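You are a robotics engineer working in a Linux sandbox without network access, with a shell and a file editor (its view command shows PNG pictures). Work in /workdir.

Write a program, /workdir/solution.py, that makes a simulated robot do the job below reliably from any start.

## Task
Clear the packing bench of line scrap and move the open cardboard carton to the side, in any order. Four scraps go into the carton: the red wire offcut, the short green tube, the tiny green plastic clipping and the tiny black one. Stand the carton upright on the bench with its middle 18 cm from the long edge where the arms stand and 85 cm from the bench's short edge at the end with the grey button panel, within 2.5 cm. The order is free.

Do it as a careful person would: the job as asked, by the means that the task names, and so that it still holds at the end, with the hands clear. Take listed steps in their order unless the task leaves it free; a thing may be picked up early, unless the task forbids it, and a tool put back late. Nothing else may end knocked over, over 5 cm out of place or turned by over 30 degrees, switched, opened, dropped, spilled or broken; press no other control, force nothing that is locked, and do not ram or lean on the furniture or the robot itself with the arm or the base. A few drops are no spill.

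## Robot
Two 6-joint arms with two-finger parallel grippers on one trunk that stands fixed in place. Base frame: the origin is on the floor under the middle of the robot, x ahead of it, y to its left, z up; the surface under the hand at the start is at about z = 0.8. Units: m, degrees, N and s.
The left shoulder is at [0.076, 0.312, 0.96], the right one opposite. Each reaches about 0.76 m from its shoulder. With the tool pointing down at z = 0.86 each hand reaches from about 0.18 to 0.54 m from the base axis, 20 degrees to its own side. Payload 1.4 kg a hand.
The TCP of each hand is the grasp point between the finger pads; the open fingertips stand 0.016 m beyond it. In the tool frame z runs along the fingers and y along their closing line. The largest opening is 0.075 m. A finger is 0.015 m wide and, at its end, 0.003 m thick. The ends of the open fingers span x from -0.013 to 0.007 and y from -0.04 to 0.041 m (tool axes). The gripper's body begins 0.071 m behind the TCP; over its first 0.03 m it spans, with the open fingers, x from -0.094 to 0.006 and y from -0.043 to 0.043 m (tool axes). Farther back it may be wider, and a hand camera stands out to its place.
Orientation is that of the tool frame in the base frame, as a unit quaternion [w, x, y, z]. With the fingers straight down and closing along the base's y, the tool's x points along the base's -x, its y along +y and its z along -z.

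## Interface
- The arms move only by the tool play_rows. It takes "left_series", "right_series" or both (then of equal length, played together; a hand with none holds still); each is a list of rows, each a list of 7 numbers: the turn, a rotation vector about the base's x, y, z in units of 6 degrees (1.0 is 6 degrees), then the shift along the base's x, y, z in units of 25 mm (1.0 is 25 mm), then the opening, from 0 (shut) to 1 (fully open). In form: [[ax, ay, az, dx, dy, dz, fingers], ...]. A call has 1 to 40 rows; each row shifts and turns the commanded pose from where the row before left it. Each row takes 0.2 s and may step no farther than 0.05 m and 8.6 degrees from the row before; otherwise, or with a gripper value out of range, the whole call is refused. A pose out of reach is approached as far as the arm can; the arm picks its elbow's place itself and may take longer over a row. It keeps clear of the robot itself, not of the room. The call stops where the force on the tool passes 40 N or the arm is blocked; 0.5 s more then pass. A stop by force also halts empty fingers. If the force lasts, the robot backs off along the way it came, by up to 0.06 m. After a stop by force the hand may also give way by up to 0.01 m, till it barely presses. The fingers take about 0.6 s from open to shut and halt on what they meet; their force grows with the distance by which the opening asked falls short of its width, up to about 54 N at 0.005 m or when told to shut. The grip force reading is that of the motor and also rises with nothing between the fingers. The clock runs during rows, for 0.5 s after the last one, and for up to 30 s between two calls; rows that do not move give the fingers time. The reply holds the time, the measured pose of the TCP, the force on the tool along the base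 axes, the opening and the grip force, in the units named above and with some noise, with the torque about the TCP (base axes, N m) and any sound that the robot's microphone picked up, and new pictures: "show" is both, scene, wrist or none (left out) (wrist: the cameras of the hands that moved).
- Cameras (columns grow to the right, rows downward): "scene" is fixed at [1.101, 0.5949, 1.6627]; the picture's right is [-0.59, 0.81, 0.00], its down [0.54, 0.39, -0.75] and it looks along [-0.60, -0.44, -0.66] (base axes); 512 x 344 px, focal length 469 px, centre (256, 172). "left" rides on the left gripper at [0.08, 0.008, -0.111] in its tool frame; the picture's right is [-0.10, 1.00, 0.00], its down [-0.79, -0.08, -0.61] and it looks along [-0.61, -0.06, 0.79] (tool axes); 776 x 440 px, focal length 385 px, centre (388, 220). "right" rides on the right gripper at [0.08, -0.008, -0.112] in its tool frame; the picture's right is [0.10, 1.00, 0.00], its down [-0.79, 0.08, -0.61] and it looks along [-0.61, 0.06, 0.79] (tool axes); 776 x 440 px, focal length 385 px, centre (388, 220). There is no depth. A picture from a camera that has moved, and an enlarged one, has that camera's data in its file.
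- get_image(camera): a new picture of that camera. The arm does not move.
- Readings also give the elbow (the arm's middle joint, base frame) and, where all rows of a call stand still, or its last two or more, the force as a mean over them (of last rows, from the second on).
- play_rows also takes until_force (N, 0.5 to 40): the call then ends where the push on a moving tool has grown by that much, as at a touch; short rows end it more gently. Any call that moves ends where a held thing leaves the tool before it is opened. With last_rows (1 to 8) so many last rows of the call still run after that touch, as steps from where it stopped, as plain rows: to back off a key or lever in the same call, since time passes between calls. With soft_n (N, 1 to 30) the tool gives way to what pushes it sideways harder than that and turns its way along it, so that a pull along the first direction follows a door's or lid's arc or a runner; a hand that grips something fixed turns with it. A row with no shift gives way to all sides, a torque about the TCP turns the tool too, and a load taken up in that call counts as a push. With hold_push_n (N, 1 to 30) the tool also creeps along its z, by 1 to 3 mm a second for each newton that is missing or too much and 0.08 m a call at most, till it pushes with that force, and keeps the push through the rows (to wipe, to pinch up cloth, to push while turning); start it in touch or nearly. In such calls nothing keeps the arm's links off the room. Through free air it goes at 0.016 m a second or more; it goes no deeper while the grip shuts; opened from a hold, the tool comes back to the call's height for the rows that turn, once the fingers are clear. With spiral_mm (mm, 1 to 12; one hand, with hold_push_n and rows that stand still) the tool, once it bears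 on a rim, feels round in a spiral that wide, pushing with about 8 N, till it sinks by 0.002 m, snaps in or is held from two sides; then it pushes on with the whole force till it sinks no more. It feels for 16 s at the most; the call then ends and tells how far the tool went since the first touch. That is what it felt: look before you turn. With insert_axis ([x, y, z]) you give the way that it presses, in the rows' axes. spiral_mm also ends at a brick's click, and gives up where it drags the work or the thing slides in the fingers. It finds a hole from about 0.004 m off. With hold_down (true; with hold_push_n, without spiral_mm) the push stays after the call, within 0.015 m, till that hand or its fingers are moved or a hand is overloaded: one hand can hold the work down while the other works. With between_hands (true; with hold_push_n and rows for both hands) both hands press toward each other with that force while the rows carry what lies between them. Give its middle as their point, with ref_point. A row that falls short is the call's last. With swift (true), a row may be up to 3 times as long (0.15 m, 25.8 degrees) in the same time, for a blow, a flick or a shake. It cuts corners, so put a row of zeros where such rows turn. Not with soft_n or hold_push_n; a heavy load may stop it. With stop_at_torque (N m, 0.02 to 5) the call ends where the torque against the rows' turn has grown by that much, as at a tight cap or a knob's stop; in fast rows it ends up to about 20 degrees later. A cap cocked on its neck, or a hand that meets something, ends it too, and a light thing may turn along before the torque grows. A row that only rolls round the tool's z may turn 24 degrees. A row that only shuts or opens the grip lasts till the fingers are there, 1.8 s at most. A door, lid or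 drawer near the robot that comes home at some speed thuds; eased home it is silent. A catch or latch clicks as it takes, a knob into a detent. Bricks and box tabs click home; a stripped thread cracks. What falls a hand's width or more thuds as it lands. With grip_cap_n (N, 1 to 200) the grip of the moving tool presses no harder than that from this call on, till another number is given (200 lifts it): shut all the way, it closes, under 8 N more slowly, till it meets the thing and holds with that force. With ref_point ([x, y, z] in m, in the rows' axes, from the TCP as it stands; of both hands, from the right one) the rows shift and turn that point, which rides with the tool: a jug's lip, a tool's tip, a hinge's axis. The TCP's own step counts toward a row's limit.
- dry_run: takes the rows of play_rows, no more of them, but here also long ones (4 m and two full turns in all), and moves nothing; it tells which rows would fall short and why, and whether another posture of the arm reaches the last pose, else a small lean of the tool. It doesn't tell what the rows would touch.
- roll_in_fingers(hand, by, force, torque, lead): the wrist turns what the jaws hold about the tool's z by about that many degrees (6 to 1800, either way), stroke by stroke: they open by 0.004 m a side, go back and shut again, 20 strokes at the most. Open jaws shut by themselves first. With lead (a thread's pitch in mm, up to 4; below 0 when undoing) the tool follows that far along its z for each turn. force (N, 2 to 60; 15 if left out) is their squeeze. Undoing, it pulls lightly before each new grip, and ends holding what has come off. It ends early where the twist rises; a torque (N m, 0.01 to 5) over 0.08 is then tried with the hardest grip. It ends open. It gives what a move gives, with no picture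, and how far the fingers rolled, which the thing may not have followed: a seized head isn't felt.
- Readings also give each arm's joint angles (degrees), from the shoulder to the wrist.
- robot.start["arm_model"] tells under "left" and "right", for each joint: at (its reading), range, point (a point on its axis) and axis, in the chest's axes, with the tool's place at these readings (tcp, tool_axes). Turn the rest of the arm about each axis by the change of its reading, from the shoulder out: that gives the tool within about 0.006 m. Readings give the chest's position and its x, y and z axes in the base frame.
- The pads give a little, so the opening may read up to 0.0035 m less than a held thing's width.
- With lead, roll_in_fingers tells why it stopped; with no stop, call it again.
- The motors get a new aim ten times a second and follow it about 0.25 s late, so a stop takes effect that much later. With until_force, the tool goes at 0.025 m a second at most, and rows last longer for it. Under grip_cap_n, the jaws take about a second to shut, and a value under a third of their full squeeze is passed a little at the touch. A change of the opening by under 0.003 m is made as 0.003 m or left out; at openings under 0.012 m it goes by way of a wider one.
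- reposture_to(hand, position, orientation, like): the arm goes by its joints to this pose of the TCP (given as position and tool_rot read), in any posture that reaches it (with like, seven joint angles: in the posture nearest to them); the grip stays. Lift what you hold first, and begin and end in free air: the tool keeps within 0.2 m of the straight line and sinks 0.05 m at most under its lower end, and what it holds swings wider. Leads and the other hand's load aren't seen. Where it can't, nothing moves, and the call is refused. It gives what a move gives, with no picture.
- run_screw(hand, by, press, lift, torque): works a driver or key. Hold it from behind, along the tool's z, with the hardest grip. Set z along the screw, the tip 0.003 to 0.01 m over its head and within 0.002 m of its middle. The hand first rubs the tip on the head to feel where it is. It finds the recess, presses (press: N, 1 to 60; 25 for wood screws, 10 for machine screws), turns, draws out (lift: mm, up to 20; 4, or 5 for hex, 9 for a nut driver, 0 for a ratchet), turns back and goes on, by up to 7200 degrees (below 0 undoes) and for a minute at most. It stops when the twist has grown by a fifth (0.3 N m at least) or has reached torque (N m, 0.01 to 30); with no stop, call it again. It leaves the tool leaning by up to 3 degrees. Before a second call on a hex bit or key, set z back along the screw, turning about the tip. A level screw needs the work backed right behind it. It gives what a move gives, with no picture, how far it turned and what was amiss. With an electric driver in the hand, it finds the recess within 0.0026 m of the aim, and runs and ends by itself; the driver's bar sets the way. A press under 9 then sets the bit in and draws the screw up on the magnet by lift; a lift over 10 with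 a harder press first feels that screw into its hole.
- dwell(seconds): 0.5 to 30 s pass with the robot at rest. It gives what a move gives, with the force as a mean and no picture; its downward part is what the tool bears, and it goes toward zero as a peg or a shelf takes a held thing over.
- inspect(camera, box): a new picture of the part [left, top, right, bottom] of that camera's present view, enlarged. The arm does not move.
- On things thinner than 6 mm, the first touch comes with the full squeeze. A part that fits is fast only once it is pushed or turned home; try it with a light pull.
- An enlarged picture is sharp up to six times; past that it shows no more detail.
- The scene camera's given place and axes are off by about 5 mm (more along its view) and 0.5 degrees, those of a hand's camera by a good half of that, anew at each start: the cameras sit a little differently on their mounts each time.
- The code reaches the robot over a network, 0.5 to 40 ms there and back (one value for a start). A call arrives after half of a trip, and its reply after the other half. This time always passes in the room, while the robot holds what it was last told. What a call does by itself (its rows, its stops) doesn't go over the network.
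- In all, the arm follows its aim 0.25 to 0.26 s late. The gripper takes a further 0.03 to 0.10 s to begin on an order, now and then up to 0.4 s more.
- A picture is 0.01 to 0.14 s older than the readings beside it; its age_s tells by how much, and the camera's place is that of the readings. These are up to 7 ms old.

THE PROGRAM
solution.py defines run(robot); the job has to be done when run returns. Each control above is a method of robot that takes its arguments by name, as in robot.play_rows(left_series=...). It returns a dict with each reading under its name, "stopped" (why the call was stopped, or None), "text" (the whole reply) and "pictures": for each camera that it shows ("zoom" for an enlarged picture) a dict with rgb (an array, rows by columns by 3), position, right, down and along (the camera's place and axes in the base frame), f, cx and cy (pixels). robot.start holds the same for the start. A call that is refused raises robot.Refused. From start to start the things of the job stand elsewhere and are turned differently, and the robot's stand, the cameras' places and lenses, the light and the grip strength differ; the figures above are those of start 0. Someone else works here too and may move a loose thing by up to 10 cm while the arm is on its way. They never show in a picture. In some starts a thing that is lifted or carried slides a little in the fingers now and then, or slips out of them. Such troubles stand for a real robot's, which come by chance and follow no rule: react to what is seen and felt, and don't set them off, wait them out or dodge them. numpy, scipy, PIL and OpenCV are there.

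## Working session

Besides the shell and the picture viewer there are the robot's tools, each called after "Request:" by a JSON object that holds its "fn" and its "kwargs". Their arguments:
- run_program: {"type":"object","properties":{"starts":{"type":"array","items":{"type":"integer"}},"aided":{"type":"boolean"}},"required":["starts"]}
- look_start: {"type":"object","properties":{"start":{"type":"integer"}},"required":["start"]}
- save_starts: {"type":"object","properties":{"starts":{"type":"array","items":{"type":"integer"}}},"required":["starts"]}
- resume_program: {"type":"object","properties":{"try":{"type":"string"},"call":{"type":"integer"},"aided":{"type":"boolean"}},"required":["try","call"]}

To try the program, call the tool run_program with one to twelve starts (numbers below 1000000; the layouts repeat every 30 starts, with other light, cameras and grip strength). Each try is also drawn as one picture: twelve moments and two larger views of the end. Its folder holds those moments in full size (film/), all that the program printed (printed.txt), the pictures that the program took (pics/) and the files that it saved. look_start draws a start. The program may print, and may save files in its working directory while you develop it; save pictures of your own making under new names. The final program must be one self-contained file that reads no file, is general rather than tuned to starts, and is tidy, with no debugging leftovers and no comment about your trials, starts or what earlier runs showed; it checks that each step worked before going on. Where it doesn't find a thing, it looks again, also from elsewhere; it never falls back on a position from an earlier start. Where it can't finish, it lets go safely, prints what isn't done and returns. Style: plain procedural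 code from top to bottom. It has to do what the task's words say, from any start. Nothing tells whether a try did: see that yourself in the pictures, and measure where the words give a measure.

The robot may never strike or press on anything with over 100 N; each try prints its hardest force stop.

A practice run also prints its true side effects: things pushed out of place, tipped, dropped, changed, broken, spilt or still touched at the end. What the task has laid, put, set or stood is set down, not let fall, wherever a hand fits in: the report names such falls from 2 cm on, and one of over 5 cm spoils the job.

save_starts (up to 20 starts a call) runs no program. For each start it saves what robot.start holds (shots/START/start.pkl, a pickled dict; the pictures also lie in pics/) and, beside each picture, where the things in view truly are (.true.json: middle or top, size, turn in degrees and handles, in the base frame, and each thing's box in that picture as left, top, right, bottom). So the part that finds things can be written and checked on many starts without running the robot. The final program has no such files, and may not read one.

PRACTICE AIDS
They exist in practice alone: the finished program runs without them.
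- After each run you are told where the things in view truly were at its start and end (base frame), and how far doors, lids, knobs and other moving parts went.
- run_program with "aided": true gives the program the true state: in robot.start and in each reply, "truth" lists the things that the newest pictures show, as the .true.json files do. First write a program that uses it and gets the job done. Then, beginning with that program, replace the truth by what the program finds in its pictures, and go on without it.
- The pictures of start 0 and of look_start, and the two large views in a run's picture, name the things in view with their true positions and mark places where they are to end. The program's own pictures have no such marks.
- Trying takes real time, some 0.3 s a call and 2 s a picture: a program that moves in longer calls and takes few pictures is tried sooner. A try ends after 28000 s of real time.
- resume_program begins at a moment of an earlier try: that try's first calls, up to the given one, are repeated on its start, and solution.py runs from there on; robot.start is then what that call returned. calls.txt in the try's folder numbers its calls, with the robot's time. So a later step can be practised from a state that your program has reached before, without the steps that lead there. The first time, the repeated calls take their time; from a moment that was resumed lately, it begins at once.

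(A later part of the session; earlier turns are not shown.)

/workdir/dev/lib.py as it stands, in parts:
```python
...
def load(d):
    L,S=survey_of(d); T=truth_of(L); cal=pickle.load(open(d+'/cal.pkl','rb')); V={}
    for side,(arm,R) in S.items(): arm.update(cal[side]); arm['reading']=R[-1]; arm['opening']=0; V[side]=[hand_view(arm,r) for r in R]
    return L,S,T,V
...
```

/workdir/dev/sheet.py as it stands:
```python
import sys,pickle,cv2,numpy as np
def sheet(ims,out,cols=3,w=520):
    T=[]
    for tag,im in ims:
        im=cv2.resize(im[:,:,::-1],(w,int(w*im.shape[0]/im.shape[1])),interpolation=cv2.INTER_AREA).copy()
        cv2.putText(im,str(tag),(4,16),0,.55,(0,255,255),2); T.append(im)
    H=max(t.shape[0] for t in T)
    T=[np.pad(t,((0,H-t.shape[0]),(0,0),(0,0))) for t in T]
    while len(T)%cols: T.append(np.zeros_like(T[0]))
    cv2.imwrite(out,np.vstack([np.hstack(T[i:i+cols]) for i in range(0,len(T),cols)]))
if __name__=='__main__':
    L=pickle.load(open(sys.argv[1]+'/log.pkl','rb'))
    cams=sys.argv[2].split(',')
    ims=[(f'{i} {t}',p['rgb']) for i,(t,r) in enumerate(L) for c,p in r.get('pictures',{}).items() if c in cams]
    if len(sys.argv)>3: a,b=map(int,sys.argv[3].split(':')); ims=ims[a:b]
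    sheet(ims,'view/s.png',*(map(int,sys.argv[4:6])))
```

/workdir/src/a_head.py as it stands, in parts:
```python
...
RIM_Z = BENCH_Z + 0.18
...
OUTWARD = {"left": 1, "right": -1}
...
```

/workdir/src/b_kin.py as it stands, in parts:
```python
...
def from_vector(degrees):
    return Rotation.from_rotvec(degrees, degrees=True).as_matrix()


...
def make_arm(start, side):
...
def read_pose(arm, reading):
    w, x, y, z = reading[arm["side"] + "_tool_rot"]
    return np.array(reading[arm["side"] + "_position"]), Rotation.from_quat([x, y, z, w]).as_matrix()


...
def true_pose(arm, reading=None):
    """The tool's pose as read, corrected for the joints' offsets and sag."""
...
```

```bash
cd /workdir && cat src/i_look.py src/j_act.py
```

```text
# ---------------------------------------------------------------- looking

def lift_clear(robot, arm):
    """Bring the hand straight up to the travel height. True where it is there."""
    for _ in range(3):
        position, axes = true_pose(arm)
        if position[2] > TRAVEL_Z - 0.025:
            return True
        margin = min(JOINT_MARGIN, joint_room(arm, read_joints(arm, arm["reading"])) - 1)
        move(robot, arm, ways_up(arm, position[None], axes[None], margin)[2][1:, 0], speed=0.025)
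    return False


def park(robot, arm):
    parked = inverse(arm, *raised(arm, *PARKED))
    if np.abs(read_joints(arm, arm["reading"]) - parked).max() < 8:
        return True
    return lift_clear(robot, arm) and move(robot, arm, [parked])


def make_ready(robot, arms, arm):
    """Raise this arm's hand, and take the other arm out of its way. True where both worked."""
    return lift_clear(robot, arm) and all(park(robot, other) for other in arms if other is not arm)


def take_pictures(robot, arms, arm, goals):
    """The readings, each with the hand's picture, at these joint goals."""
    readings = []
    if make_ready(robot, arms, arm):
        arm["opening"] = 0.0
        for goal in goals:
            if move(robot, arm, [goal], show="wrist"):
                readings.append(arm["reading"])
    return readings


def survey(robot, arms, arm):
    """Look over this arm's side of the bench, and calibrate the arm by what it sees. Returns the views."""
    readings = []
    for swing in (0, 6):
        goals = [inverse(arm, *raised(arm, pose[0] + swing, *pose[1:])) for pose in SURVEY]
        readings += take_pictures(robot, arms, arm, goals)
        if len(readings) > 1 and calibrate(arm, readings) > 100:
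            break
    return [hand_view(arm, reading) for reading in readings]


def look_at(robot, arms, arm, point, spins):
    goals = [plan_look(arm, np.r_[point, BENCH_Z], spin) for spin in spins]
    return [hand_view(arm, reading) for reading in take_pictures(robot, arms, arm, goals)]


def look_from_above(robot, arms, world):
    view = scene_view(arms, robot.get_image(camera="scene")["pictures"]["scene"])
    view["position"][:2] += world["scene_shift"]
    return view


def nearest_arm(arms, point):
    return min(arms, key=lambda arm: np.linalg.norm(point[:2] - arm["points"][0, :2]))


def measure_carton(robot, arms, arm, world):
    """Update the carton's pose from new pictures. False where it isn't found."""
    for spins, span in (((35, -35), 0.14), ((70, 0, -70), 0.3)):
        front = world["carton"][:2] - 0.06 * direction(heading(world["carton"] - arm["points"][0]))
        views = look_at(robot, arms, arm, front, spins) + [look_from_above(robot, arms, world)]
        pose = fit_carton(views, world["carton"], span)
        if pose is not None:
            world["carton"] = pose
            return True
    return False


def same_pose(one, other):
    return (np.abs(one - other) < [0.015, 0.015, 5]).all()


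def note_scraps(world, views, names, middle, half):
    """Enter the named scraps that the views show, as lying on the bench or as packed."""
    sightings = [one for view in views for one in spot_scraps(without_carton(view, world["carton"]), middle, half)]
    edge = world["goal"][:2] @ direction(world["heading"]) - FROM_LONG_EDGE
    sightings = [one for one in sightings if one["at"] @ direction(world["heading"]) > edge]
    for name in names:
        scrap = agree_on(sightings, name)
        if scrap and carton_gap(scrap["at"], world["carton"]) < -0.005:
            world["packed"][name] = in_carton_frame(scrap_line(scrap), world["carton"])
        elif scrap:
            world["scraps"][name] = scrap


def note_glimpse(world, views, name):
    """Enter a scrap as packed where a part of it shows on the carton's floor, away from others of its colour."""
    carton, colour = world["carton"], SCRAPS[name]["colour"]
    for view in views:
        colours, seen, places = top_view(without_carton(view, carton), carton[:2], 0.2, 0.001, BENCH_Z + 0.008)
        on_floor = ndimage.binary_erosion(seen & (carton_gap(places, carton) < -0.01), iterations=3)
        spots = in_carton_frame(places[colour_masks(colours)[0][colour] & on_floor], carton)
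        for other, line in world["packed"].items():
            if SCRAPS[other]["colour"] == colour:
                spots = spots[KDTree(line).query(spots)[0] > 0.03]
        if len(spots) > 100:
            world["packed"][name] = spots
            return


def search_scrap(robot, arms, world, name):
    """Look for a scrap round its last place, then in the carton, then all over the bench."""
    world["scraps"].pop(name, None)
    spots = [world["last_seen"].get(name), world["carton"][:2]]
    views = []
    for spot in (spot for spot in spots if spot is not None):
        views += look_at(robot, arms, nearest_arm(arms, spot), spot, (90, 30, -30, -90))
        note_scraps(world, views, [name], spot, 0.25)
        if name in world["scraps"] or name in world["packed"]:
            return
    views += [view for arm in arms for view in survey(robot, arms, arm)]
    note_scraps(world, views, [name], *SCRAP_AREA)
    if name not in world["scraps"] and name not in world["packed"]:
        note_glimpse(world, views, name)


def map_bench(robot, arms):
    """Find the carton, its goal and the scraps. Returns None where the carton or the bench's corner isn't seen."""
    world = {"scene_shift": np.zeros(2), "scraps": {}, "packed": {}, "last_seen": {}, "tries": []}
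    middle, half = CARTON_AREA
    for _ in range(3):
        before = look_from_above(robot, arms, world)
        views = [view for arm in arms for view in survey(robot, arms, arm)]
        after = look_from_above(robot, arms, world)
        goal = find_goal(views) if views else None
        carton = fit_carton(views, np.r_[middle, 0], half, turn_span=84) if goal else None
        if carton is None:
            continue
        first, last = (fit_carton([view], carton, 0.14) for view in (before, after))
        if first is None or last is None:
            break
        # The hands' views tell the scene camera's error only if the carton has stood still meanwhile.
        if same_pose(first, last):
            world["scene_shift"] = np.clip(carton - last, -0.025, 0.025)[:2]
            break
    if carton is None:
        return None
    place, world["heading"] = goal
    world["carton"] = carton
    world["goal"] = np.r_[place, carton[2] + wrap(world["heading"] - carton[2], 90)]
    note_scraps(world, views, SCRAPS, *SCRAP_AREA)
    return world


# ---------------------------------------------------------------- handling

def come_above(robot, arms, arm, world, way):
    """Go to the top of a way down. True where the hand got there and the carton still stands as planned."""
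    planned, opening = world["carton"], arm["opening"]
    if not (make_ready(robot, arms, arm) and move(robot, arm, way[-1:], show="wrist")):
        return False
    pose = fit_carton([hand_view(arm, arm["reading"]), look_from_above(robot, arms, world)], planned, 0.14)
    if pose is not None and same_pose(pose, planned):
        return True
    measure_carton(robot, arms, arm, world)
    arm["opening"] = opening
    return same_pose(world["carton"], planned) and move(robot, arm, way[-1:])


def slide_carton(robot, arms, world, plan, target):
    """Pinch the carton's wall, slide the carton along the bench, let go and measure where it stands."""
    arm = plan["arm"]
    arm["opening"] = FULL_OPENING
    if come_above(robot, arms, arm, world, plan["way"]) and move(robot, arm, plan["way"][-2::-1], speed=0.01):
        settle(robot, arm, plan["places"][0])
        set_fingers(robot, arm, 0.0, grip_cap_n=CARTON_GRIP)
        if is_holding(arm) and move(robot, arm, plan["slide"][1:], speed=0.012):
            settle(robot, arm, plan["places"][-1])
            world["carton"] = target
        set_fingers(robot, arm, FULL_OPENING)
    return measure_carton(robot, arms, arm, world)


def bring_carton(robot, arms, world, target, within):
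    """Slide the carton till it is measured near a target pose; each slide widens "near" by a fifth."""
    for slides in range(6):
        carton = world["carton"]
        if np.linalg.norm(carton[:2] - target[:2]) < within * (1 + slides / 5):
            return
        for share in (1, 0.75, 0.5, 0.25):
            stop = carton + share * (target - carton)
            plans = [plan for plan in (plan_slide(arm, carton, stop) for arm in arms) if plan]
            if plans:
                break
        if not plans or not slide_carton(robot, arms, world, min(plans, key=lambda plan: plan["cost"]), stop):
            return


def touch_down(robot, arm, position, axes, firmness):
    """Lower the hand onto the surface expected at a pose. True where it has come to rest about there.

    The joints' friction also stalls the hand for a step or two, so firmness is the least number of stalled steps.
    """
    if not move(robot, arm, [inverse(arm, position + [0, 0, 0.008], axes)], speed=0.008):
        return False
    stalls = 0
    for _ in range(18):
        before = true_pose(arm)[0] - position
        correction = -0.6 * before[:2] * (before[2] > 0.002 and stalls < 2)
        if not send(robot, arm, [np.r_[0, 0, 0, np.clip(correction, -0.005, 0.005), -0.003]]):
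            return False
        height = true_pose(arm)[0][2] - position[2]
        stalls = stalls + 1 if before[2] - height < 0.0008 else 0
        if height < -0.008 or stalls >= max(firmness, 1 if height < 0.001 else 2 if height < 0.004 else 5):
            break
    return height < 0.015


def pick_up(robot, arms, arm, world, scrap, grasp):
    """Grip a scrap and lift it to the travel height. True where it is held."""
    arm["opening"] = PINCH_OPENING
    if not come_above(robot, arms, arm, world, grasp["way"]):
        return False
    if not move(robot, arm, grasp["way"][-2:0:-1], speed=0.025, show="wrist"):
        return False
    # Glare can hide a scrap from close by, so it is enough that a second search has found it at the same spot.
    seen = sight_close(hand_view(arm, arm["reading"]), scrap) or (scrap if scrap["tried"] else None)
    if not seen or np.linalg.norm(seen["at"] - scrap["at"]) > 0.015:
        return False
    if abs(wrap(seen["heading"] - scrap["heading"], 180)) > 25:
        return False
    position = grasp["position"] + np.r_[seen["at"] - scrap["at"], 0]
    if not touch_down(robot, arm, position, grasp["axes"], firmness=3):
        return False
    # Tilted fingers rise off the bench as they shut, so the hand has to sink by as much.
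    sink = tip_drop(grasp["axes"], PINCH_OPENING) - tip_drop(grasp["axes"], 0.01)
    if sink > 0.002:
        send(robot, arm, [[0, 0, 0, 0, 0, -sink]])
    set_fingers(robot, arm, 0.0, grip_cap_n=SCRAP_GRIP)
    if not is_holding(arm):
        let_go(robot, arm)
        return False
    move(robot, arm, grasp["way"][1:], speed=0.025)
    return is_holding(arm)


def let_go(robot, arm):
    """Ease the fingers' push on what they stand on, and open them a little."""
    send(robot, arm, [[0, 0, 0, 0, 0, 0.005]])
    set_fingers(robot, arm, RELEASE_OPENING)


def set_down(robot, arm, plan):
    """From the top of a way down, set the held scrap down. True where it has been let go at the bottom."""
    if not move(robot, arm, plan["way"][-2:0:-1], speed=0.02):
        return False
    if not touch_down(robot, arm, plan["position"], plan["axes"], firmness=1):
        return False
    let_go(robot, arm)
    return True


def give_up_hold(robot, arm):
    """Lower whatever the hand still holds till it rests, let go of it and raise the hand."""
    if is_holding(arm):
        rows = max(1, int((true_pose(arm)[0][2] - BENCH_Z) / 0.005))
        send(robot, arm, [[0, 0, 0, 0, 0, -0.005]] * rows, until_force=10)
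        let_go(robot, arm)
    lift_clear(robot, arm)


def put_in_carton(robot, arms, arm, world, scrap, grasp):
    """Set the held scrap down on the carton's floor and see it lie there; else put it back on the bench."""
    name = scrap["name"]
    held = held_ends(scrap, grasp["axes"])
    for _ in range(4):
        drop = plan_drop(arm, held, world["carton"], world["packed"].values())
        if not drop:
            break
        if come_above(robot, arms, arm, world, drop["way"]) and set_down(robot, arm, drop):
            ends = drop["position"] + held @ drop["axes"].T
            laid = {"name": name, "at": ends.mean(axis=0)[:2], "heading": heading(ends[0] - ends[1])}
            world["last_seen"][name] = laid["at"]
            if move(robot, arm, drop["way"][1:2], speed=0.01, show="wrist"):
                view = hand_view(arm, arm["reading"])
                if sight_close(view, laid) and shows_cardboard(view, laid["at"]):
                    world["packed"][name] = in_carton_frame(scrap_line(laid), world["carton"])
                move(robot, arm, drop["way"][2:], speed=0.025)
            return
        if not is_holding(arm):
            world["last_seen"][name] = true_pose(arm)[0][:2]
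            return
    if make_ready(robot, arms, arm) and move(robot, arm, grasp["way"][-1:]):
        set_down(robot, arm, grasp)
    give_up_hold(robot, arm)


def pack_scrap(robot, arms, world, name):
    """One try at moving a scrap from the bench into the carton."""
    scrap = world["scraps"][name]
    world["last_seen"][name] = scrap["at"]
    scrap["tried"] = [axes for at, axes in world["tries"] if np.linalg.norm(at - scrap["at"]) < 0.015]
    arm = nearest_arm(arms, scrap["at"])
    place = choose_place(arm, world, [one for one in world["scraps"].values() if nearest_arm(arms, one["at"]) is arm])
    bring_carton(robot, arms, world, place, 0.02)
    grasp = plan_grasp(arm, scrap, world["carton"])
    if grasp:
        world["tries"].append((scrap["at"], grasp["axes"]))
        if pick_up(robot, arms, arm, world, scrap, grasp):
            put_in_carton(robot, arms, arm, world, scrap, grasp)
    del world["scraps"][name]


def place_carton(robot, arms, world):
    """Stand the carton at its goal and take the hands away. Returns the distance left, or None where it isn't seen."""
    arm = nearest_arm(arms, world["carton"])
    for _ in range(3):
        if not measure_carton(robot, arms, arm, world):
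            return None
        bring_carton(robot, arms, world, world["goal"], 0.008)
        for one in arms:
            park(robot, one)
        pose = fit_carton([look_from_above(robot, arms, world)], world["carton"], 0.14)
        if pose is None or same_pose(pose, world["carton"]):
            break
    return np.linalg.norm(world["carton"][:2] - world["goal"][:2])


def do_job(robot, arms):
    """Returns a list of what isn't done."""
    for arm in arms:
        lift_clear(robot, arm)
    world = map_bench(robot, arms)
    if world is None:
        return ["the carton or the bench's corner wasn't found, so nothing was moved"]
    for _ in range(2):
        for name in SCRAPS:
            for _ in range(5):
                if name not in world["scraps"] and name not in world["packed"]:
                    search_scrap(robot, arms, world, name)
                if name not in world["scraps"]:
                    break
                pack_scrap(robot, arms, world, name)
        miss = place_carton(robot, arms, world)
        undone = [f"the {name} isn't seen in the carton" for name in SCRAPS if name not in world["packed"]]
        if miss is None or miss > TOLERANCE:
            undone.append("the carton isn't seen at its place")
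        if not undone:
            break
    return undone


def run(robot):
    arms = [make_arm(robot.start, side) for side in OUTWARD]
    try:
        undone = do_job(robot, arms)
    except robot.Refused as refusal:
        undone = [f"the job was broken off, as a call was refused ({refusal})"]
        for arm in arms:
            give_up_hold(robot, arm)
    if undone:
        print("Not done: " + "; ".join(undone) + ".")
    else:
        print("Done: the four scraps lie in the carton, and the carton stands at its place.")
```

```bash
cd /workdir && cat src/h_plan.py
```

```text
# ---------------------------------------------------------------- planning

def shortfall(value, wanted):
    return np.maximum(1 - value / wanted, 0) ** 2


def in_carton_frame(points, carton):
    return (points[..., :2] - carton[:2]) @ turn("z", carton[2])[:2, :2]


def from_carton_frame(points, carton):
    return points @ turn("z", -carton[2])[:2, :2] + carton[:2]


def carton_gap(points, carton):
    """How far points lie outside the carton's rim, seen from above; negative inside it."""
    beyond = np.abs(in_carton_frame(points, carton)) - CARTON_HALF
    return np.linalg.norm(np.maximum(beyond, 0), axis=-1) + np.minimum(beyond.max(axis=-1), 0)


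def hand_balls(opening):
    """Balls (x, y, z, radius; tool frame) that fill the fingers, the gripper and its camera."""
    lines = [([-0.044, 0, -0.11, 0.036], [-0.044, 0, -0.166, 0.04]), ([0.02, 0, -0.12, 0.012], [*CAMERA_AT, 0.022])]
    for sign in (1, -1):
        tip = [0, sign * (opening / 2 + 0.002), 0.008, 0.009]
        lines += [(tip, [x, sign * (opening / 2 + 0.01), -0.055, 0.014]) for x in (-0.004, -0.082)]
        lines += [([-0.075, sign * 0.028, -0.085, 0.024], [-0.012, sign * 0.028, -0.085, 0.024])]
    return np.concatenate([np.linspace(start, end, 3) for start, end in lines])


def clearance(arm, positions, axes, balls, carton):
    """The least gap between the carton's walls and the balls, wrist and forearm, at a stack of poses."""
    swing, rise, bend, nod = link_angles(arm, positions, axes).T[:4]

    def pointing(elevation):
        level, up = direction(elevation).T
        return np.c_[level[:, None] * direction(swing), up]

    wrist = positions + axes @ arm["wrist"]
    knuckle = wrist + arm["links"][2] * pointing(nod + rise - bend + 90)
    links = [wrist + length * pointing(nod + rise - bend) for length in (0.04, 0.075)]
    links += [knuckle - length * pointing(rise - bend) for length in (0, 0.05, 0.1, 0.15)]
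    centres = np.concatenate([positions + np.einsum("nij,bj->bni", axes, balls[:, :3]), links])
    radii = np.r_[balls[:, 3], 0.03, 0.03, 0.045, 0.04, 0.035, 0.035]
    beside = np.maximum(np.abs(carton_gap(centres, carton) - 0.004) - 0.012, 0)
    return (np.hypot(beside, np.maximum(centres[..., 2] - RIM_Z, 0)) - radii[:, None]).min(axis=0)


def ways_up(arm, positions, axes, margin=JOINT_MARGIN):
    """From a stack of poses straight up to the travel height, leaning out and drawing in as the reach demands.

    Returns positions, axes and joints, by step and pose; the joints are nan where they are out of reach.
    """
    outward = np.insert(direction(heading(positions - arm["points"][0])), 2, 0, axis=-1)
    give = np.zeros((len(positions), 1))
    steps = []
    for heights in np.linspace(positions[:, 2], TRAVEL_Z, 7):
        places, turned, joints = positions.copy(), axes.copy(), np.zeros((len(positions), 6))
        short = np.arange(len(positions))
        for _ in range(7):
            places[short] = np.c_[positions[short, :2], heights[short]] - 0.0015 * give[short] * outward[short]
            turned[short] = from_vector(give[short] * np.cross(outward[short], [0, 0, 1])) @ axes[short]
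            joints[short] = inverse(arm, places[short], turned[short])
            short = short[joint_room(arm, joints[short]) < margin]
            if len(short) == 0:
                break
            give[short] += 3
        joints[short] = np.nan
        steps.append((places, turned, joints))
    return [np.array(part) for part in zip(*steps)]


def best_way(arm, positions, axes, costs, balls, carton):
    """Of the poses, the cheapest that the hand can come down to past the carton's walls; or None."""
    room = joint_room(arm, inverse(arm, positions, axes))
    able = (room > JOINT_MARGIN) & (clearance(arm, positions, axes, balls, carton) > LEAST_GAP)
    if not able.any():
        return None
    positions, axes = positions[able], axes[able]
    places, turned, joints = ways_up(arm, positions, axes)
    gaps = np.min([clearance(arm, *step, balls, carton) for step in zip(places, turned)], axis=0)
    costs = costs[able] + 8 * shortfall(gaps, 0.035) + 3 * shortfall(room[able], 20)
    costs = np.where((gaps > LEAST_GAP) & np.isfinite(joints).all(axis=(0, 2)), costs, np.inf)
    best = costs.argmin()
    if np.isinf(costs[best]):
        return None
    return {"position": positions[best], "axes": axes[best], "way": joints[:, best], "cost": costs[best]}


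def tip_drop(axes, opening):
    """How far the lowest fingertip lies below the TCP."""
    tips = grid([-0.005, 0.006], [-opening / 2 - 0.003, opening / 2 + 0.003], [0.016])
    return -(axes[..., 2, :] @ tips.T).min(axis=-1)


def plan_grasp(arm, scrap, carton):
    """The way down to a scrap, with the fingers on either side of it and off whatever lies near."""
    length = SCRAPS[scrap["name"]]["length"]
    twists = [-15, 0, 15, 90] if length < 0.04 else np.arange(-40, 41, 10)
    flip, twist, lean, tilt = grid([0, 180], twists, np.arange(0, 46, 5), np.arange(-25, 26, 5)).T
    axes = attitude(scrap["heading"] + flip + twist, lean, tilt)
    positions = np.insert(scrap["at"] - 0.012 * axes[:, :2, 2], 2, BENCH_Z + tip_drop(axes, PINCH_OPENING), axis=1)
    costs = np.where(twist == 90, 2.5, (twist / 20) ** 2) + ((lean - 12) / 18) ** 2 + (tilt / 11) ** 2
    for tried in scrap["tried"]:
        costs += 2 * shortfall(np.linalg.norm(to_vector(axes @ tried.T), axis=1), 30)
    if len(scrap["clutter"]):
        clutter = KDTree(scrap["clutter"])
        tip = (PINCH_OPENING / 2 + 0.004) * axes[:, :2, 1]
        end = length / 2 * direction(scrap["heading"] + twist)
        costs += 5 * shortfall(clutter.query(scrap["at"] + [tip, -tip])[0].min(axis=0), 0.018)
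        costs += 3 * shortfall(clutter.query(scrap["at"] + [end, -end])[0].min(axis=0), 0.025) * np.abs(twist) / 20
    return best_way(arm, positions, axes, costs, hand_balls(PINCH_OPENING), carton)


def plan_drop(arm, held, carton, taken):
    """The way down to a free spot on the carton's floor; held is the scrap's two ends in the tool frame."""
    swing = heading(carton - arm["points"][0])
    x, y, spin, lean, tilt = grid(np.linspace(-0.03, 0.06, 4), np.linspace(-0.1, 0.1, 9), np.arange(-100, 101, 20),
                                  [5, 15, 25, 35], [-15, 0, 15]).T
    axes = attitude(swing + spin, lean, tilt)
    ends = -(axes[:, 2] @ held.T)
    heights = BENCH_Z + 0.004 + np.maximum(tip_drop(axes, 0.01), ends.max(axis=1) + 0.004)
    spots = np.c_[x, y]
    costs = (np.ptp(ends, axis=1) / 0.018) ** 2 + ((lean - 15) / 25) ** 2 + (tilt / 20) ** 2
    for line in taken:
        costs += 3 * shortfall(KDTree(line).query(spots)[0], 0.055)
    balls = np.r_[hand_balls(RELEASE_OPENING), np.c_[held, [0.012, 0.012]]]
    return best_way(arm, np.c_[from_carton_frame(spots, carton), heights], axes, costs, balls, carton)


def scrap_line(scrap):
    """Points along a scrap from end to end."""
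    half = SCRAPS[scrap["name"]]["length"] / 2 * direction(scrap["heading"])
    return np.linspace(scrap["at"] - half, scrap["at"] + half, 7)


def held_ends(scrap, axes):
    """The scrap's ends in the tool frame, once fingers with these axes have shut on it and turned it square."""
    half = SCRAPS[scrap["name"]]["length"] / 2 * np.r_[direction(heading(axes[:, 1]) + 90), 0]
    return np.array([half, -half]) @ axes + [0, 0, 0.012]


def plan_slide(arm, carton, target):
    """The ways down to the carton's wall, along the bench and up again; or None."""
    poses = np.linspace(carton, target, 6)
    plans = []
    for side, along, flip, lean in grid(range(4), [-0.07, -0.04, 0.04, 0.07], [-90, 90], [10, 20, 30, 40]):
        spot = np.array([np.roll(CARTON_HALF, int(side))[0], along]) @ turn("z", -90 * side)[:2, :2]
        positions = np.array([np.r_[from_carton_frame(spot, pose), RIM_Z - 0.018] for pose in poses])
        axes = attitude(poses[:, 2] + 90 * side + flip, lean)
        slide = inverse(arm, positions, axes)
        room = joint_room(arm, np.r_[slide, inverse(arm, positions + [0, 0, 0.04], axes)]).min()
        if room > JOINT_MARGIN and OUTWARD[arm["side"]] * direction(carton[2] + 90 * side)[1] > 0.6:
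            ways = ways_up(arm, positions[[0, -1]], axes[[0, -1]])[2]
            cost = (lean / 25) ** 2 + (along / 0.07) ** 2 + 3 * shortfall(room, 20)
            if np.isfinite(ways).all():
                plans.append({"arm": arm, "way": ways[:, 0], "slide": slide, "places": positions[:, :2], "cost": cost})
    return min(plans, key=lambda plan: plan["cost"], default=None)


def choose_place(arm, world, scraps):
    """Where the carton should stand for this arm to pick these scraps up and to reach its floor."""
    carton, goal = world["carton"], world["goal"]
    lying = np.concatenate([scrap_line(scrap) for scrap in world["scraps"].values()])
    inward, leftward = direction(world["heading"]), direction(world["heading"] + 90)
    places = [np.r_[goal[:2] + a * inward + b * leftward, goal[2]]
              for a, b in grid([0, -0.04, -0.08], np.arange(-0.05, 0.41, 0.05))]

    def cost(place):
        total = 2 * np.linalg.norm(place[:2] - goal[:2]) + 1.5 * (np.linalg.norm(place[:2] - goal[:2]) > 0.02)
        if place is not carton:
            swept = np.min([carton_gap(lying, pose) for pose in np.linspace(carton, place, 8)], axis=0)
            total += 1.5 + 20 * (swept < np.minimum(carton_gap(lying, carton) - 0.005, 0.025)).any()
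            total += shortfall((place[:2] - goal[:2]) @ inward + FROM_LONG_EDGE, 0.2) * 4
        for scrap in scraps:
            grasp = plan_grasp(arm, scrap, place)
            drop = grasp and plan_drop(arm, held_ends(scrap, grasp["axes"]), place, [])
            total += grasp["cost"] + drop["cost"] if drop else 40
        return total

    near = [place for place in places if np.linalg.norm(place[:2] - arm["points"][0, :2]) < 0.58]
    return min([carton] + near, key=cost)


def plan_look(arm, point, spin):
    """Joints of a raised pose from which the hand's camera has a point in clear view."""
    swing, reach, lean = grid(np.arange(-45, 61, 5), np.arange(0.18, 0.53, 0.02), np.arange(5, 41, 5)).T
    positions, axes = raised(arm, swing, reach, lean, spin)
    joints = inverse(arm, positions, axes)
    sight = np.einsum("ni,nij->nj", point - positions, axes) - CAMERA_AT
    distance = np.linalg.norm(sight, axis=1)
    miss = np.linalg.norm(sight / distance[:, None] - CLEAR_SIGHT, axis=1)
    return joints[((miss / 0.12) ** 2 + distance / 0.1 + 1000 * (joint_room(arm, joints) < 8)).argmin()]
```

```bash
cd /workdir && cat src/d_view.py src/e_bench.py src/f_scrap.py src/g_carton.py; cat dev/harness.py; cat dev/t32.py; cat dev/t37.py
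```

```text
# ---------------------------------------------------------------- cameras

def make_view(picture):
    axes = np.array([picture["right"], picture["down"], picture["along"]]).T
    return {
        "rgb": picture["rgb"],
        "position": np.array(picture["position"]),
        "axes": Rotation.from_matrix(axes).as_matrix(),
        "f": picture["f"],
        "centre": np.array([picture["cx"], picture["cy"]]) - 0.5,
        "blind": np.zeros(picture["rgb"].shape[:2], bool),
    }


def project(view, points):
    """Pixels and depths of points."""
    local = (points - view["position"]) @ view["axes"]
    depth = local[..., 2]
    return view["f"] * local[..., :2] / np.maximum(depth, 1e-3)[..., None] + view["centre"], depth


def rays(view, pixels):
    """Unit rays through pixels, in the camera's own axes."""
    local = np.c_[(pixels - view["centre"]) / view["f"], np.ones(len(pixels))]
    return local / np.linalg.norm(local, axis=1, keepdims=True)


def outline_mask(view, points):
    """The pixels covered by the convex body round the points."""
    mask = np.zeros(view["blind"].shape, np.uint8)
    pixels, depth = project(view, points)
    if depth.min() < 0.01:
        shares = np.linspace(0, 1, 20)[:, None, None, None]
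        pixels, depth = project(view, (points + shares * (points[:, None] - points)).reshape(-1, 3))
    if (depth >= 0.01).sum() > 2:
        corners = np.round(pixels[depth >= 0.01] * 16).astype(np.int32)
        cv2.fillConvexPoly(mask, cv2.convexHull(corners), 1, shift=4)
    return mask > 0


def hand_parts(opening, margin):
    """Corners of the two fingers and of the gripper's body in the tool frame."""
    parts = []
    for sign in (1, -1):
        across = sign * (opening / 2 + np.array([[-margin, 0.004 + margin], [-margin, 0.024 + margin]]))
        parts.append(np.r_[grid([-0.007, 0.007 + margin], across[0], [0.016 + margin]),
                           grid([-0.094, 0.007 + margin], across[1], [-0.056])])
    half = max(0.05, opening / 2 + 0.024) + margin
    return parts + [grid([-0.094, 0.008 + margin], [-half, half], [-0.09, -0.056 + margin])]


def camera_pose(arm, reading):
    """Where the hand's camera truly was at a reading."""
    view = make_view(reading["pictures"][arm["side"]])
    read_position, read_axes, _ = forward(arm, read_joints(arm, reading))
    position, axes = true_pose(arm, reading)
    on_tool = (view["position"] - read_pose(arm, reading)[0]) @ read_axes + arm["mount"][:3]
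    return position + axes @ on_tool, axes @ read_axes.T @ view["axes"] @ from_vector(arm["mount"][3:])


def hand_view(arm, reading, margin=0.003):
    view = make_view(reading["pictures"][arm["side"]])
    view["position"], view["axes"] = camera_pose(arm, reading)
    position, axes = true_pose(arm, reading)
    for part in hand_parts(reading[arm["side"] + "_gripper_width"], margin):
        view["blind"] |= outline_mask(view, position + part @ axes.T)
    return view


def scene_view(arms, picture):
    view = make_view(picture)
    cube = grid([-0.05, 0.05], [-0.05, 0.05], [-0.05, 0.05])
    for arm in arms:
        position, axes, hinges = forward(arm, read_joints(arm, arm["reading"]))
        chain = [*hinges[:4, 0], position + axes @ arm["wrist"], position + axes @ HAND_MIDDLE]
        parts = [np.r_[one + cube, two + cube] for one, two in zip(chain, chain[1:])]
        parts += [position + part @ axes.T for part in hand_parts(arm["opening"], 0.012)]
        for part in parts:
            view["blind"] |= outline_mask(view, part)
    return view


def top_view(view, middle, half, scale, height):
    """The picture redrawn as a plan of a level plane: colours, what is seen, each pixel's place."""
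    xs, ys = (np.arange(m - h, m + h, scale) for m, h in zip(middle, np.broadcast_to(half, 2)))
    places = np.stack([*np.meshgrid(xs, ys, indexing="ij"), np.full((len(xs), len(ys)), height)], axis=-1)
    pixels, depth = project(view, places)
    pixels = np.clip(pixels, -9, 9999).astype(np.float32)
    colours = cv2.remap(view["rgb"], pixels, None, cv2.INTER_LINEAR, borderMode=cv2.BORDER_REPLICATE)
    seen = cv2.remap(np.uint8(~view["blind"]), pixels, None, cv2.INTER_NEAREST) > 0
    return colours, seen & (depth > 0.02), places[..., :2]


# ---------------------------------------------------------------- calibration

def match_features(views):
    """For the spots that two pictures share: both pictures' numbers and both pixels."""
    sift = cv2.SIFT_create(1500, contrastThreshold=0.015, enable_precise_upscale=True)
    features = []
    for view in views:
        grey = cv2.cvtColor(view["rgb"], cv2.COLOR_RGB2GRAY)
        spots, looks = sift.detectAndCompute(grey, np.uint8(~view["blind"]) * 255)
        features.append((np.array([spot.pt for spot in spots]), looks))
    matches = []
    for i, j in itertools.combinations(range(len(views)), 2):
        if min(len(features[i][0]), len(features[j][0])) < 2:
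            continue
        best = {}
        for first, second in cv2.BFMatcher().knnMatch(features[i][1], features[j][1], k=2):
            if first.distance < min(0.75 * second.distance, best.get(first.trainIdx, (np.inf,))[0]):
                best[first.trainIdx] = first.distance, first.queryIdx
        matches += [[i, j, *features[i][0][a], *features[j][0][b]] for b, (_, a) in best.items()]
    matches = np.array(matches).reshape(-1, 6)
    return matches[np.linalg.norm(matches[:, 2:4] - matches[:, 4:], axis=1) > 15]


def calibrate(arm, readings):
    """Fit the joints' offsets and sag and the camera's seat so that rays to one spot meet.

    Returns how many matched spots the fit explains to within a pixel.
    """
    views = [hand_view(arm, reading, margin=0.008) for reading in readings]
    matches = match_features(views)
    one, two = matches[:, :2].T.astype(int)
    rays_one, rays_two = rays(views[0], matches[:, 2:4]), rays(views[0], matches[:, 4:])
    spread = np.array([0.4, 0.4, 0.5, 3, 3, 3] + [0, 3, 3, 3, 2, 0] + [0.003] * 3 + [0.25] * 3)

    def misses(guess):
        arm["offsets"], arm["sag"], arm["mount"] = np.split(guess * spread, 3)
        positions, axes = map(np.array, zip(*[camera_pose(arm, reading) for reading in readings]))
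        a = np.einsum("nij,nj->ni", axes[one], rays_one)
        b = np.einsum("nij,nj->ni", axes[two], rays_two)
        baseline = positions[two] - positions[one]
        normal_a, normal_b = np.cross(baseline, a), np.cross(baseline, b)
        size = np.sqrt((normal_a ** 2).sum(axis=1) + (normal_b ** 2).sum(axis=1) + 1e-12)
        return views[0]["f"] * (normal_a * b).sum(axis=1) / size

    pair = one * len(views) + two
    guess, identity = np.zeros(len(spread)), np.eye(len(spread))
    for width in (30, 20, 12, 8, 5, 3, 2, 1.5, 1.5, 1.5):
        miss = misses(guess)
        slopes = np.array([misses(guess + 0.01 * step) - miss for step in identity]).T / 0.01
        trust = 1 / (1 + (miss / width) ** 2) ** 2
        weight = trust / width ** 2 / (1 + np.bincount(pair, trust)[pair] / 15)
        normal = slopes.T @ (slopes * weight[:, None]) + identity
        guess -= np.linalg.solve(normal, slopes.T @ (weight * miss) + guess)
    return int((np.abs(misses(guess)) < 1).sum())


# ---------------------------------------------------------------- finding the bench's edges

def edge_strength(views, middle, half, scale):
    """A plan of how sharply the colour changes along x and along y, as the pictures agree on it."""
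    total, count = 0.0, 0.0
    for view in views:
        colours, seen, places = top_view(view, middle, half, scale, BENCH_Z)
        light = np.log(cv2.GaussianBlur(colours.astype(np.float32), (0, 0), 1) + 12)
        along_x, along_y = (np.linalg.norm(slope, axis=-1) for slope in np.gradient(light, axis=(0, 1)))
        sharp = np.maximum(np.stack([along_x - along_y, along_y - along_x]), 0)
        distance = np.linalg.norm(places - view["position"][:2], axis=-1)
        weight = ndimage.binary_erosion(seen, iterations=3) / (1 + (distance / 0.3) ** 4)
        total = total + weight * sharp / (sharp + 0.04)
        count = count + weight
    return total, count


def find_goal(views):
    """The carton's place and the bench's heading, from the corner at the button panel's end; or None."""
    middle, half = CORNER_AREA
    scale = 0.002
    total, count = edge_strength(views, middle, half, scale)

    def best_line(across, origin, angles, offsets, stretch):
        lines = grid(angles, offsets)
        normal, course = direction(lines[:, 0] + 90 * across), direction(lines[:, 0] + 90 * (1 - across))
        feet = origin + lines[:, 1:] * normal
        cells = ((feet[:, None] + stretch[:, None] * course[:, None] - middle + half) / scale).T
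        strength, seen = (ndimage.map_coordinates(plan, cells, order=1).mean(axis=0) for plan in (total[across], count))
        score = strength / (seen + 0.2)
        return lines[score.argmax(), 0], feet[score.argmax()], score.max()

    angle, foot, long_score = best_line(0, np.array([0.35, -0.6]), np.arange(-8, 8, 0.2),
                                        np.arange(-0.14, 0.14, 0.001), np.linspace(-0.27, 0.27, 80))
    _, corner, short_score = best_line(1, foot, [angle], np.arange(-0.55, -0.2, 0.001), np.linspace(0.01, 0.2, 60))
    if long_score < 0.3 or short_score < 0.15:
        return None
    return corner + FROM_LONG_EDGE * direction(angle) + FROM_SHORT_EDGE * direction(angle + 90), angle


# ---------------------------------------------------------------- finding the scraps

def colour_masks(colours):
    """Red, green and black pixels of a plan, and those as plain as their surroundings."""
    light = np.log(cv2.GaussianBlur(colours, (0, 0), 0.8) + 12.0)
    ground = cv2.medianBlur(cv2.resize(colours, None, fx=0.5, fy=0.5, interpolation=cv2.INTER_AREA), 25)
    red, green, blue = np.moveaxis(light - np.log(cv2.resize(ground, colours.shape[1::-1]) + 12.0), -1, 0)
    masks = {
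        "red": red - green > 0.35,
        "green": (green - red > 0.3) & ((green - blue > 0.05) | (light[..., 1] - light[..., 2] > 0.1)),
        "black": (np.maximum(red, green) < -0.45) & (np.abs(red - green) < 0.35),
    }
    plain = (np.abs(green + 0.08) < 0.26) & (np.abs(red - green) < 0.12) & (np.abs(blue - green) < 0.15)
    return masks, plain


def principal_axis(points):
    return np.linalg.eigh(np.cov(points.T))[1][:, 1]


def likeness(colour, length, thickness, plainness):
    """The weight of a sighting. Much on the bench is black, so a black blob has to match closely."""
    if colour != "black":
        return plainness
    return plainness ** 10 * np.exp(-((length - 0.0255) / 0.006) ** 2 - ((thickness - 0.0108) / 0.003) ** 2)


def spot_scraps(view, middle, half):
    """The scraps that a picture shows whole: grasp point, heading and what else lies near each."""
    colours, seen, places = top_view(view, middle, half, 0.001, BENCH_Z + 0.004)
    seen &= np.linalg.norm(places - view["position"][:2], axis=-1) < 2.2 * (view["position"][2] - BENCH_Z)
    masks, plain = colour_masks(colours)
    vivid = ndimage.binary_dilation(masks["red"] | masks["green"], iterations=3)
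    found = []
    for colour, mask in masks.items():
        labels, _ = ndimage.label(mask & seen, np.ones((3, 3)))
        for number, box in enumerate(ndimage.find_objects(labels), 1):
            box = tuple(slice(max(0, part.start - 45), part.stop + 45) for part in box)
            blob = labels[box] == number
            if not 120 < blob.sum() < 3000:
                continue
            gap = ndimage.distance_transform_edt(~blob)
            ring = (gap > 4) & (gap < 10) & seen[box]
            if not seen[box][gap < 2.5].all() or ring.sum() < 50:
                continue
            plainness = (plain[box] | vivid[box])[ring].mean()
            points = places[box][blob]
            along = points @ principal_axis(points)
            length = np.ptp(along)
            thickness = blob.sum() * 1e-6 / length
            core = points[np.abs(along - (along.min() + along.max()) / 2) < 0.02]
            for name, kind in SCRAPS.items():
                if kind["colour"] == colour and 0.75 * kind["length"] < length < kind["length"] + 0.016 \
                        and 0.005 < thickness < 0.018 and plainness > 0.7:
                    found.append({"name": name, "at": core.mean(axis=0), "heading": heading(principal_axis(core)),
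                                  "weight": likeness(colour, length, thickness, plainness),
                                  "clutter": places[box][seen[box] & ~plain[box] & (gap > 7)][::8]})
    return found


def agree_on(sightings, name):
    """The scrap of that name where most pictures show it, or None."""
    own = [sighting for sighting in sightings if sighting["name"] == name]
    groups = [[other for other in own if np.linalg.norm(other["at"] - one["at"]) < 0.02] for one in own]
    group = max(groups, key=lambda group: sum(one["weight"] for one in group), default=[])
    weights = [one["weight"] for one in group]
    if sum(weights) < 0.8:
        return None
    return {
        "name": name,
        "at": np.average([one["at"] for one in group], axis=0, weights=weights),
        "heading": heading(np.average([direction(2 * one["heading"]) for one in group], axis=0, weights=weights)) / 2,
        "clutter": np.concatenate([one["clutter"] for one in group]),
        "tried": [],
    }


def sight_close(view, scrap):
    """Where a close picture shows the part of a scrap round its expected grasp point; or None."""
    kind = SCRAPS[scrap["name"]]
    colours, seen, places = top_view(view, scrap["at"], 0.07, 0.001, BENCH_Z + 0.004)
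    labels, count = ndimage.label(colour_masks(colours)[0][kind["colour"]] & seen, np.ones((3, 3)))
    course = direction(scrap["heading"])
    parts = []
    for number in range(1, count + 1):
        points = places[labels == number]
        if kind["length"] > 0.04:
            points = points[np.abs((points - scrap["at"]) @ course) < 0.018]
        if 120 < len(points) < 700:
            parts.append({"at": points.mean(axis=0), "heading": heading(principal_axis(points))})
    near = [part for part in parts if np.linalg.norm(part["at"] - scrap["at"]) < 0.025]
    return min(near, key=lambda part: np.linalg.norm(part["at"] - scrap["at"]), default=None)


# ---------------------------------------------------------------- finding the carton

def brownness(view):
    """How much like cardboard each pixel is, from 0 to 1; nan where the robot hides the room."""
    red, _, blue = np.moveaxis(cv2.GaussianBlur(view["rgb"].astype(np.float32), (0, 0), 0.7), -1, 0)
    brown = np.clip((red - blue) / (red + blue + 10) / 0.16, 0, 1)
    return np.where(view["blind"], np.nan, brown)


def shows_cardboard(view, place):
    """Whether the surface round a place at the bench's height is cardboard."""
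    pixels, _ = project(view, np.r_[place, BENCH_Z] + grid(*[np.linspace(-0.03, 0.03, 13)] * 2, [0]))
    samples = ndimage.map_coordinates(brownness(view), pixels.T[::-1], order=0, cval=np.nan)
    return (samples > 0.45).sum() > (samples <= 0.45).sum()


def outline_contrast(view, brown, poses, step):
    """For carton poses (x, y, yaw): by how much each side is browner inside its outline than outside."""
    outs, heights = OUTLINE.T
    shifts = step * np.array([-1, -0.6, -0.2, 0.2, 0.6, 1])
    sides = []
    for side in range(4):
        normal, course = direction(poses[:, 2] + 90 * side), direction(poses[:, 2] + 90 * side + 90)
        depth, half = np.roll(CARTON_HALF, side)
        beside = ((view["position"][:2] - poses[:, :2]) * normal).sum(axis=1, keepdims=True) - depth
        ring = ((outs - beside) / (view["position"][2] - heights)).argmax(axis=1)
        across = (depth + outs[ring, None] + shifts)[:, None, :, None] * normal[:, None, None]
        along = np.linspace(-0.85, 0.85, 10)[:, None, None] * half * course[:, None, None]
        places = poses[:, None, None, :2] + across + along
        points = np.concatenate([places, np.broadcast_to(heights[ring, None, None, None], places[..., :1].shape)], -1)
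        pixels, distance = project(view, points)
        samples = ndimage.map_coordinates(brown, pixels.T[::-1], order=1, cval=np.nan).T
        samples[distance < 0.02] = np.nan
        sides.append(np.nan_to_num(samples[..., :3].mean(axis=-1) - samples[..., 3:].mean(axis=-1)).mean(axis=1))
    return np.array(sides).T


def fit_carton(views, guess, span, turn_span=35):
    """The carton's pose within span of a guess, or None unless two adjoining sides show clearly."""
    browns = [brownness(view) for view in views]

    def contrast(poses, step):
        band = 1.5 * step + 0.004
        return np.array([outline_contrast(view, brown, poses, band) for view, brown in zip(views, browns)])

    pose = guess
    for reach, step, turn_reach in ((span, 0.02, turn_span), (0.024, 0.008, 8), (0.009, 0.003, 3), (0.003, 0.001, 1)):
        shifts = [step * np.arange(-count, count + 1) for count in np.round(np.broadcast_to(reach, 2) / step)]
        poses = pose + grid(*shifts, np.linspace(-turn_reach, turn_reach, max(7, 2 * turn_reach // 7 + 1)))
        batches = np.array_split(poses, len(poses) // 1000 + 1)
        scores = np.concatenate([contrast(batch, step).sum(axis=(0, 2)) for batch in batches])
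        pose = poses[(scores - np.linalg.norm(poses[:, :2] - guess[:2], axis=1)).argmax()]
    sides = contrast(pose[None], step).max(axis=(0, 1))
    return pose if min(sides[::2].max(), sides[1::2].max()) > 0.25 else None


def without_carton(view, carton):
    """The view with the carton's walls blotted out; its floor stays."""
    corners = grid([-1, 1], [-1, 1])
    foot, hem, rim = (np.insert(from_carton_frame(corners * (CARTON_HALF + out + 0.003), carton), 2, height, axis=1)
                      for out, height in OUTLINE)
    walls = outline_mask(view, np.r_[foot, hem, rim]) & ~(outline_mask(view, foot) & outline_mask(view, rim))
    return {**view, "blind": view["blind"] | walls}


# ---- development harness
import pickle as _pickle, time as _time, sys as _sys
_LOG=[]; _NOTES=[]
class _Proxy:
    def __init__(self,robot):
        self._r=robot; self.start=robot.start; self.Refused=robot.Refused; _LOG.append(('start',robot.start))
    def __getattr__(self,name):
        def f(**kw):
            r=getattr(self._r,name)(**kw)
            fr=_sys._getframe(1); names=[]
            while fr and fr.f_code.co_name!='run': names.append(fr.f_code.co_name); fr=fr.f_back
            r2=dict(r); r2['kw']=kw; r2.pop('text',None)
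            _LOG.append(('/'.join(n for n in names[::-1] if n not in('send','<listcomp>'))[-60:],r2))
            if 'out of reach' in r.get('text',''): print(len(_LOG)-1,'[reach]',_LOG[-1][0][-40:],[v for k,v in r.items() if 'out of reach' in k])
            if r.get('stopped'): print(len(_LOG)-1,'[stopped]',_LOG[-1][0][-40:],r['stopped'][:110])
            return r
        return f
def _spy(name):
    g=globals(); f=g[name]
    def w(*a,**k):
        r=f(*a,**k); c=_sys._getframe(1).f_code.co_name
        if c not in('cost',):
            import copy
            _NOTES.append((len(_LOG)-1,name,c,copy.deepcopy({x:y for x,y in r.items() if x!='arm'} if isinstance(r,dict) else r),{x:a[0][x] for x in('side','offsets','sag','mount')} if name=='calibrate' else None))
        return r
    w.__name__=name; g[name]=w
for _n in('calibrate','find_goal','fit_carton','agree_on','sight_close','plan_grasp','plan_drop','choose_place','same_pose','shows_cardboard'): _spy(_n)
_run=run
def run(robot):
    try: _run(_Proxy(robot))
    finally:
        _pickle.dump(_LOG,open('log.pkl','wb')); _pickle.dump(_NOTES,open('notes.pkl','wb'))
# every close picture (camera low) of a run, small
import glob,sys,json
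from PIL import Image,ImageDraw
rows=[]
for d in sorted(sum((glob.glob(p) for p in sys.argv[1:]),[])):
    fs=[f for f in sorted(glob.glob(d+'/pics/*.png')) if 'scene' not in f and not f.split('/')[-1].startswith('000') and json.load(open(f[:-3]+'json'))['position'][2]<1.05]
    row=[]
    for f in fs:
        im=Image.open(f).convert('RGB').crop((168,0,608,260)).resize((198,117),Image.LANCZOS)
        ImageDraw.Draw(im).text((2,104),d.split('start')[1]+' '+f.split('/')[-1][:5],fill=(255,255,0)); row.append(im)
    rows.append(row)
S=Image.new('RGB',(198*max(map(len,rows)),117*len(rows)))
for j,row in enumerate(rows):
    for i,t in enumerate(row): S.paste(t,(198*i,117*j))
S.save('view/ends.png')
exec(open('/workdir/dev/t35.py').read().split('print(sorted(keys))')[0].replace("                D[","                if np.linalg.norm(lag)>24: print(d[5:],j,t[-30:],lag.round(),round(rot,1),r[s+'_contact_force'])\n                D["))
```

```bash
cd /workdir && cat dev/t35.py; cat dev/lib.py; cat dev/t29.py; ls runs | sed 's/_start.*//' | sort | uniq -c; ls runs/*/log.pkl | wc -l
```

```text
# lag between the summed command and the read pose
exec(open('/workdir/dev/lib.py').read())
from collections import defaultdict
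D=defaultdict(list); keys=set()
for d in sorted(sum((glob.glob(p) for p in sys.argv[1:]),[])):
    try: L=pickle.load(open(d+'/log.pkl','rb'))
    except Exception: continue
    C={s:read_pose({'side':s},L[0][1]) for s in OUTWARD}
    for j,(t,r) in enumerate(L[1:],1):
        keys|=set(r)
        for s in OUTWARD:
            if s+'_series' in r['kw']:
                for row in np.array(r['kw'][s+'_series']): C[s]=C[s][0]+row[3:6]*.025,from_vector(row[:3]*6)@C[s][1]
                p,A=read_pose({'side':s},r); lag=(p-C[s][0])*1e3; rot=np.linalg.norm(to_vector(A@C[s][1].T))
                if r['stopped'] or any('out of reach' in k for k in r): print(d[5:],j,t[-30:],'resync',lag.round(),round(rot,1)); C[s]=p,A; continue
                D['/'.join(t.split('/')[-2:])].append(np.r_[lag,np.linalg.norm(lag),rot])
print(sorted(keys))
for k,v in D.items():
    v=np.array(v); print(k.ljust(28),len(v),'mean',v[:,:3].mean(0).round(1),'norm 50/95/max',np.percentile(v[:,3],[50,95,100]).round(1),'rot',np.percentile(v[:,4],[50,100]).round(1))
import glob,pickle,sys,json
exec(''.join(open(f).read() for f in sorted(glob.glob('/workdir/src/*.py'))))
np.set_printoptions(linewidth=200,suppress=True,precision=3)
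sys.path.insert(0,'/workdir/dev')
from sheet import sheet
def truth_of(L):
    T={}
    for t,r in L:
        for x in r.get('truth',[]):
            n=x['name']; c=x.get('centre')
            if n.startswith('red'): T['red wire']=x
            elif n.startswith('green'): T['green tube']=x
            elif n.startswith('plastic'): T['green clipping' if c[1]>-.1 else 'black clipping']=x
            elif n.startswith('open'): T['carton']=x
            elif n=='pen': T['off']=np.array(c[:2])-[.63,.5]
    return T
def survey_of(d):
    L=pickle.load(open(d+'/log.pkl','rb')); out={}
    for side in('left','right'):
        arm=make_arm(L[0][1],side); R=[r for t,r in L[1:] if side in r.get('pictures',{}) and 'scene' not in r['pictures']][:13]
        out[side]=(arm,R)
    return L,out

def load(d):
    L,S=survey_of(d); T=truth_of(L); cal=pickle.load(open(d+'/cal.pkl','rb')); V={}
    for side,(arm,R) in S.items(): arm.update(cal[side]); arm['reading']=R[-1]; arm['opening']=0; V[side]=[hand_view(arm,r) for r in R]
    return L,S,T,V
def draw_carton(v,pose):
    im=v['rgb'].copy(); im[v['blind']]//=2
    for o,z in OUTLINE:
        c=np.array([[1,1],[1,-1],[-1,-1],[-1,1],[1,1]])*(CARTON_HALF+o); c=c@turn('z',pose[2])[:2,:2].T+pose[:2]
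        for a,b in zip(c,c[1:]):
            px,dp=project(v,np.c_[np.linspace(a,b,40),np.full(40,z)])
            for p in px[dp>.02]:
                if abs(p).max()<2000: cv2.circle(im,tuple(np.round(p).astype(int).tolist()),1,(0,255,255),-1)
    return im
# every touch-down: heights over the planned pose (mm), Fz, and the grip that followed
exec(open('/workdir/dev/lib.py').read())
what=sys.argv[1]
for d in sorted(sum((glob.glob(p) for p in sys.argv[2:]),[])):
    try: L=pickle.load(open(d+'/log.pkl','rb')); N=pickle.load(open(d+'/notes.pkl','rb'))
    except Exception: continue
    arms={s:make_arm(L[0][1],s) for s in OUTWARD}; notes={}
    for j,n,c,res,extra in N: notes.setdefault(j,[]).append((n,res,extra))
    H=[]
    for j,(t,r) in enumerate(L):
        if 'touch_down' in t and what in t:
            side=[k for k in r['kw'] if k.endswith('series')][0][:-7]; arm=arms[side]
            plan=P['plan_grasp' if what=='pick_up' else 'plan_drop']
            H.append((true_pose(arm,r)[0][2]-plan['position'][2],r[side+'_contact_force'][2]))
        elif H and t.endswith('set_fingers'):
            ax=true_pose(arm,r)[1]
            print(d[5:].replace('start',''),j,side[0],'h',' '.join('%.0f'%(h*1e3) for h,f in H),'| Fz',' '.join('%.0f'%f for h,f in H[-3:]),'| tip %.1f'%((true_pose(arm,r)[0][2]-tip_drop(ax,0.008)-.8)*1e3),'tilt %.0f w %.1f'%(np.degrees(np.arcsin(ax[2,1])),r[side+'_gripper_width']*1e3)); H=[]
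        if j==0: P={}
        for n,res,extra in notes.get(j,[]):
            if extra: arms[extra['side']].update(extra)
            if n in('plan_grasp','plan_drop') and res: P[n]=res
      1 008
      1 009
     10 010
     12 011
     11 012
     12 013
     12 014
      1 015
     12 016
     12 017
     11 018
      2 019
60
```

```bash
cd /workdir && cat > dev/t40.py <<'E'
# after the descent onto the carton's wall: height over the aim, and lateral lag
exec(open('/workdir/dev/lib.py').read())
out=[]
for d in sorted(sum((glob.glob(p) for p in sys.argv[1:]),[])):
    try: L=pickle.load(open(d+'/log.pkl','rb')); N=pickle.load(open(d+'/notes.pkl','rb'))
    except Exception: continue
    arms={s:make_arm(L[0][1],s) for s in OUTWARD}; notes={}
    for j,n,c,res,extra in N: notes.setdefault(j,[]).append((n,res,extra))
    C={s:read_pose({'side':s},L[0][1]) for s in OUTWARD}
    for j,(t,r) in enumerate(L):
        if j:
          for s in OUTWARD:
            if s+'_series' in r['kw']:
                for row in np.array(r['kw'][s+'_series']): C[s]=C[s][0]+row[3:6]*.025,from_vector(row[:3]*6)@C[s][1]
                p,A=read_pose({'side':s},r); lag=(p-C[s][0])*1e3
                if r['stopped']: C[s]=p,A
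                if t.endswith('slide_carton/move') and r['kw'][s+'_series'][0][6]>.9:
                    h=(true_pose(arms[s],r)[0][2]-(RIM_Z-.018))*1e3; out.append(h)
                    if h>5 or np.linalg.norm(lag)>9: print(d[5:],j,s,'h %.1f'%h,lag.round(),r[s+'_contact_force'])
        for n,res,extra in notes.get(j,[]):
            if extra: arms[extra['side']].update(extra)
print(len(out),np.percentile(out,[0,5,50,95,99,100]).round(1))
E
python3 dev/t40.py 'runs/01*' 'runs/00*'
```

```text
014_start72 34 right h 29.5 [ 7. -2. 31.] [2.2, 1.4, 10.5]
121 [-10.1  -8.4  -3.2  -0.3   0.8  29.5]
```

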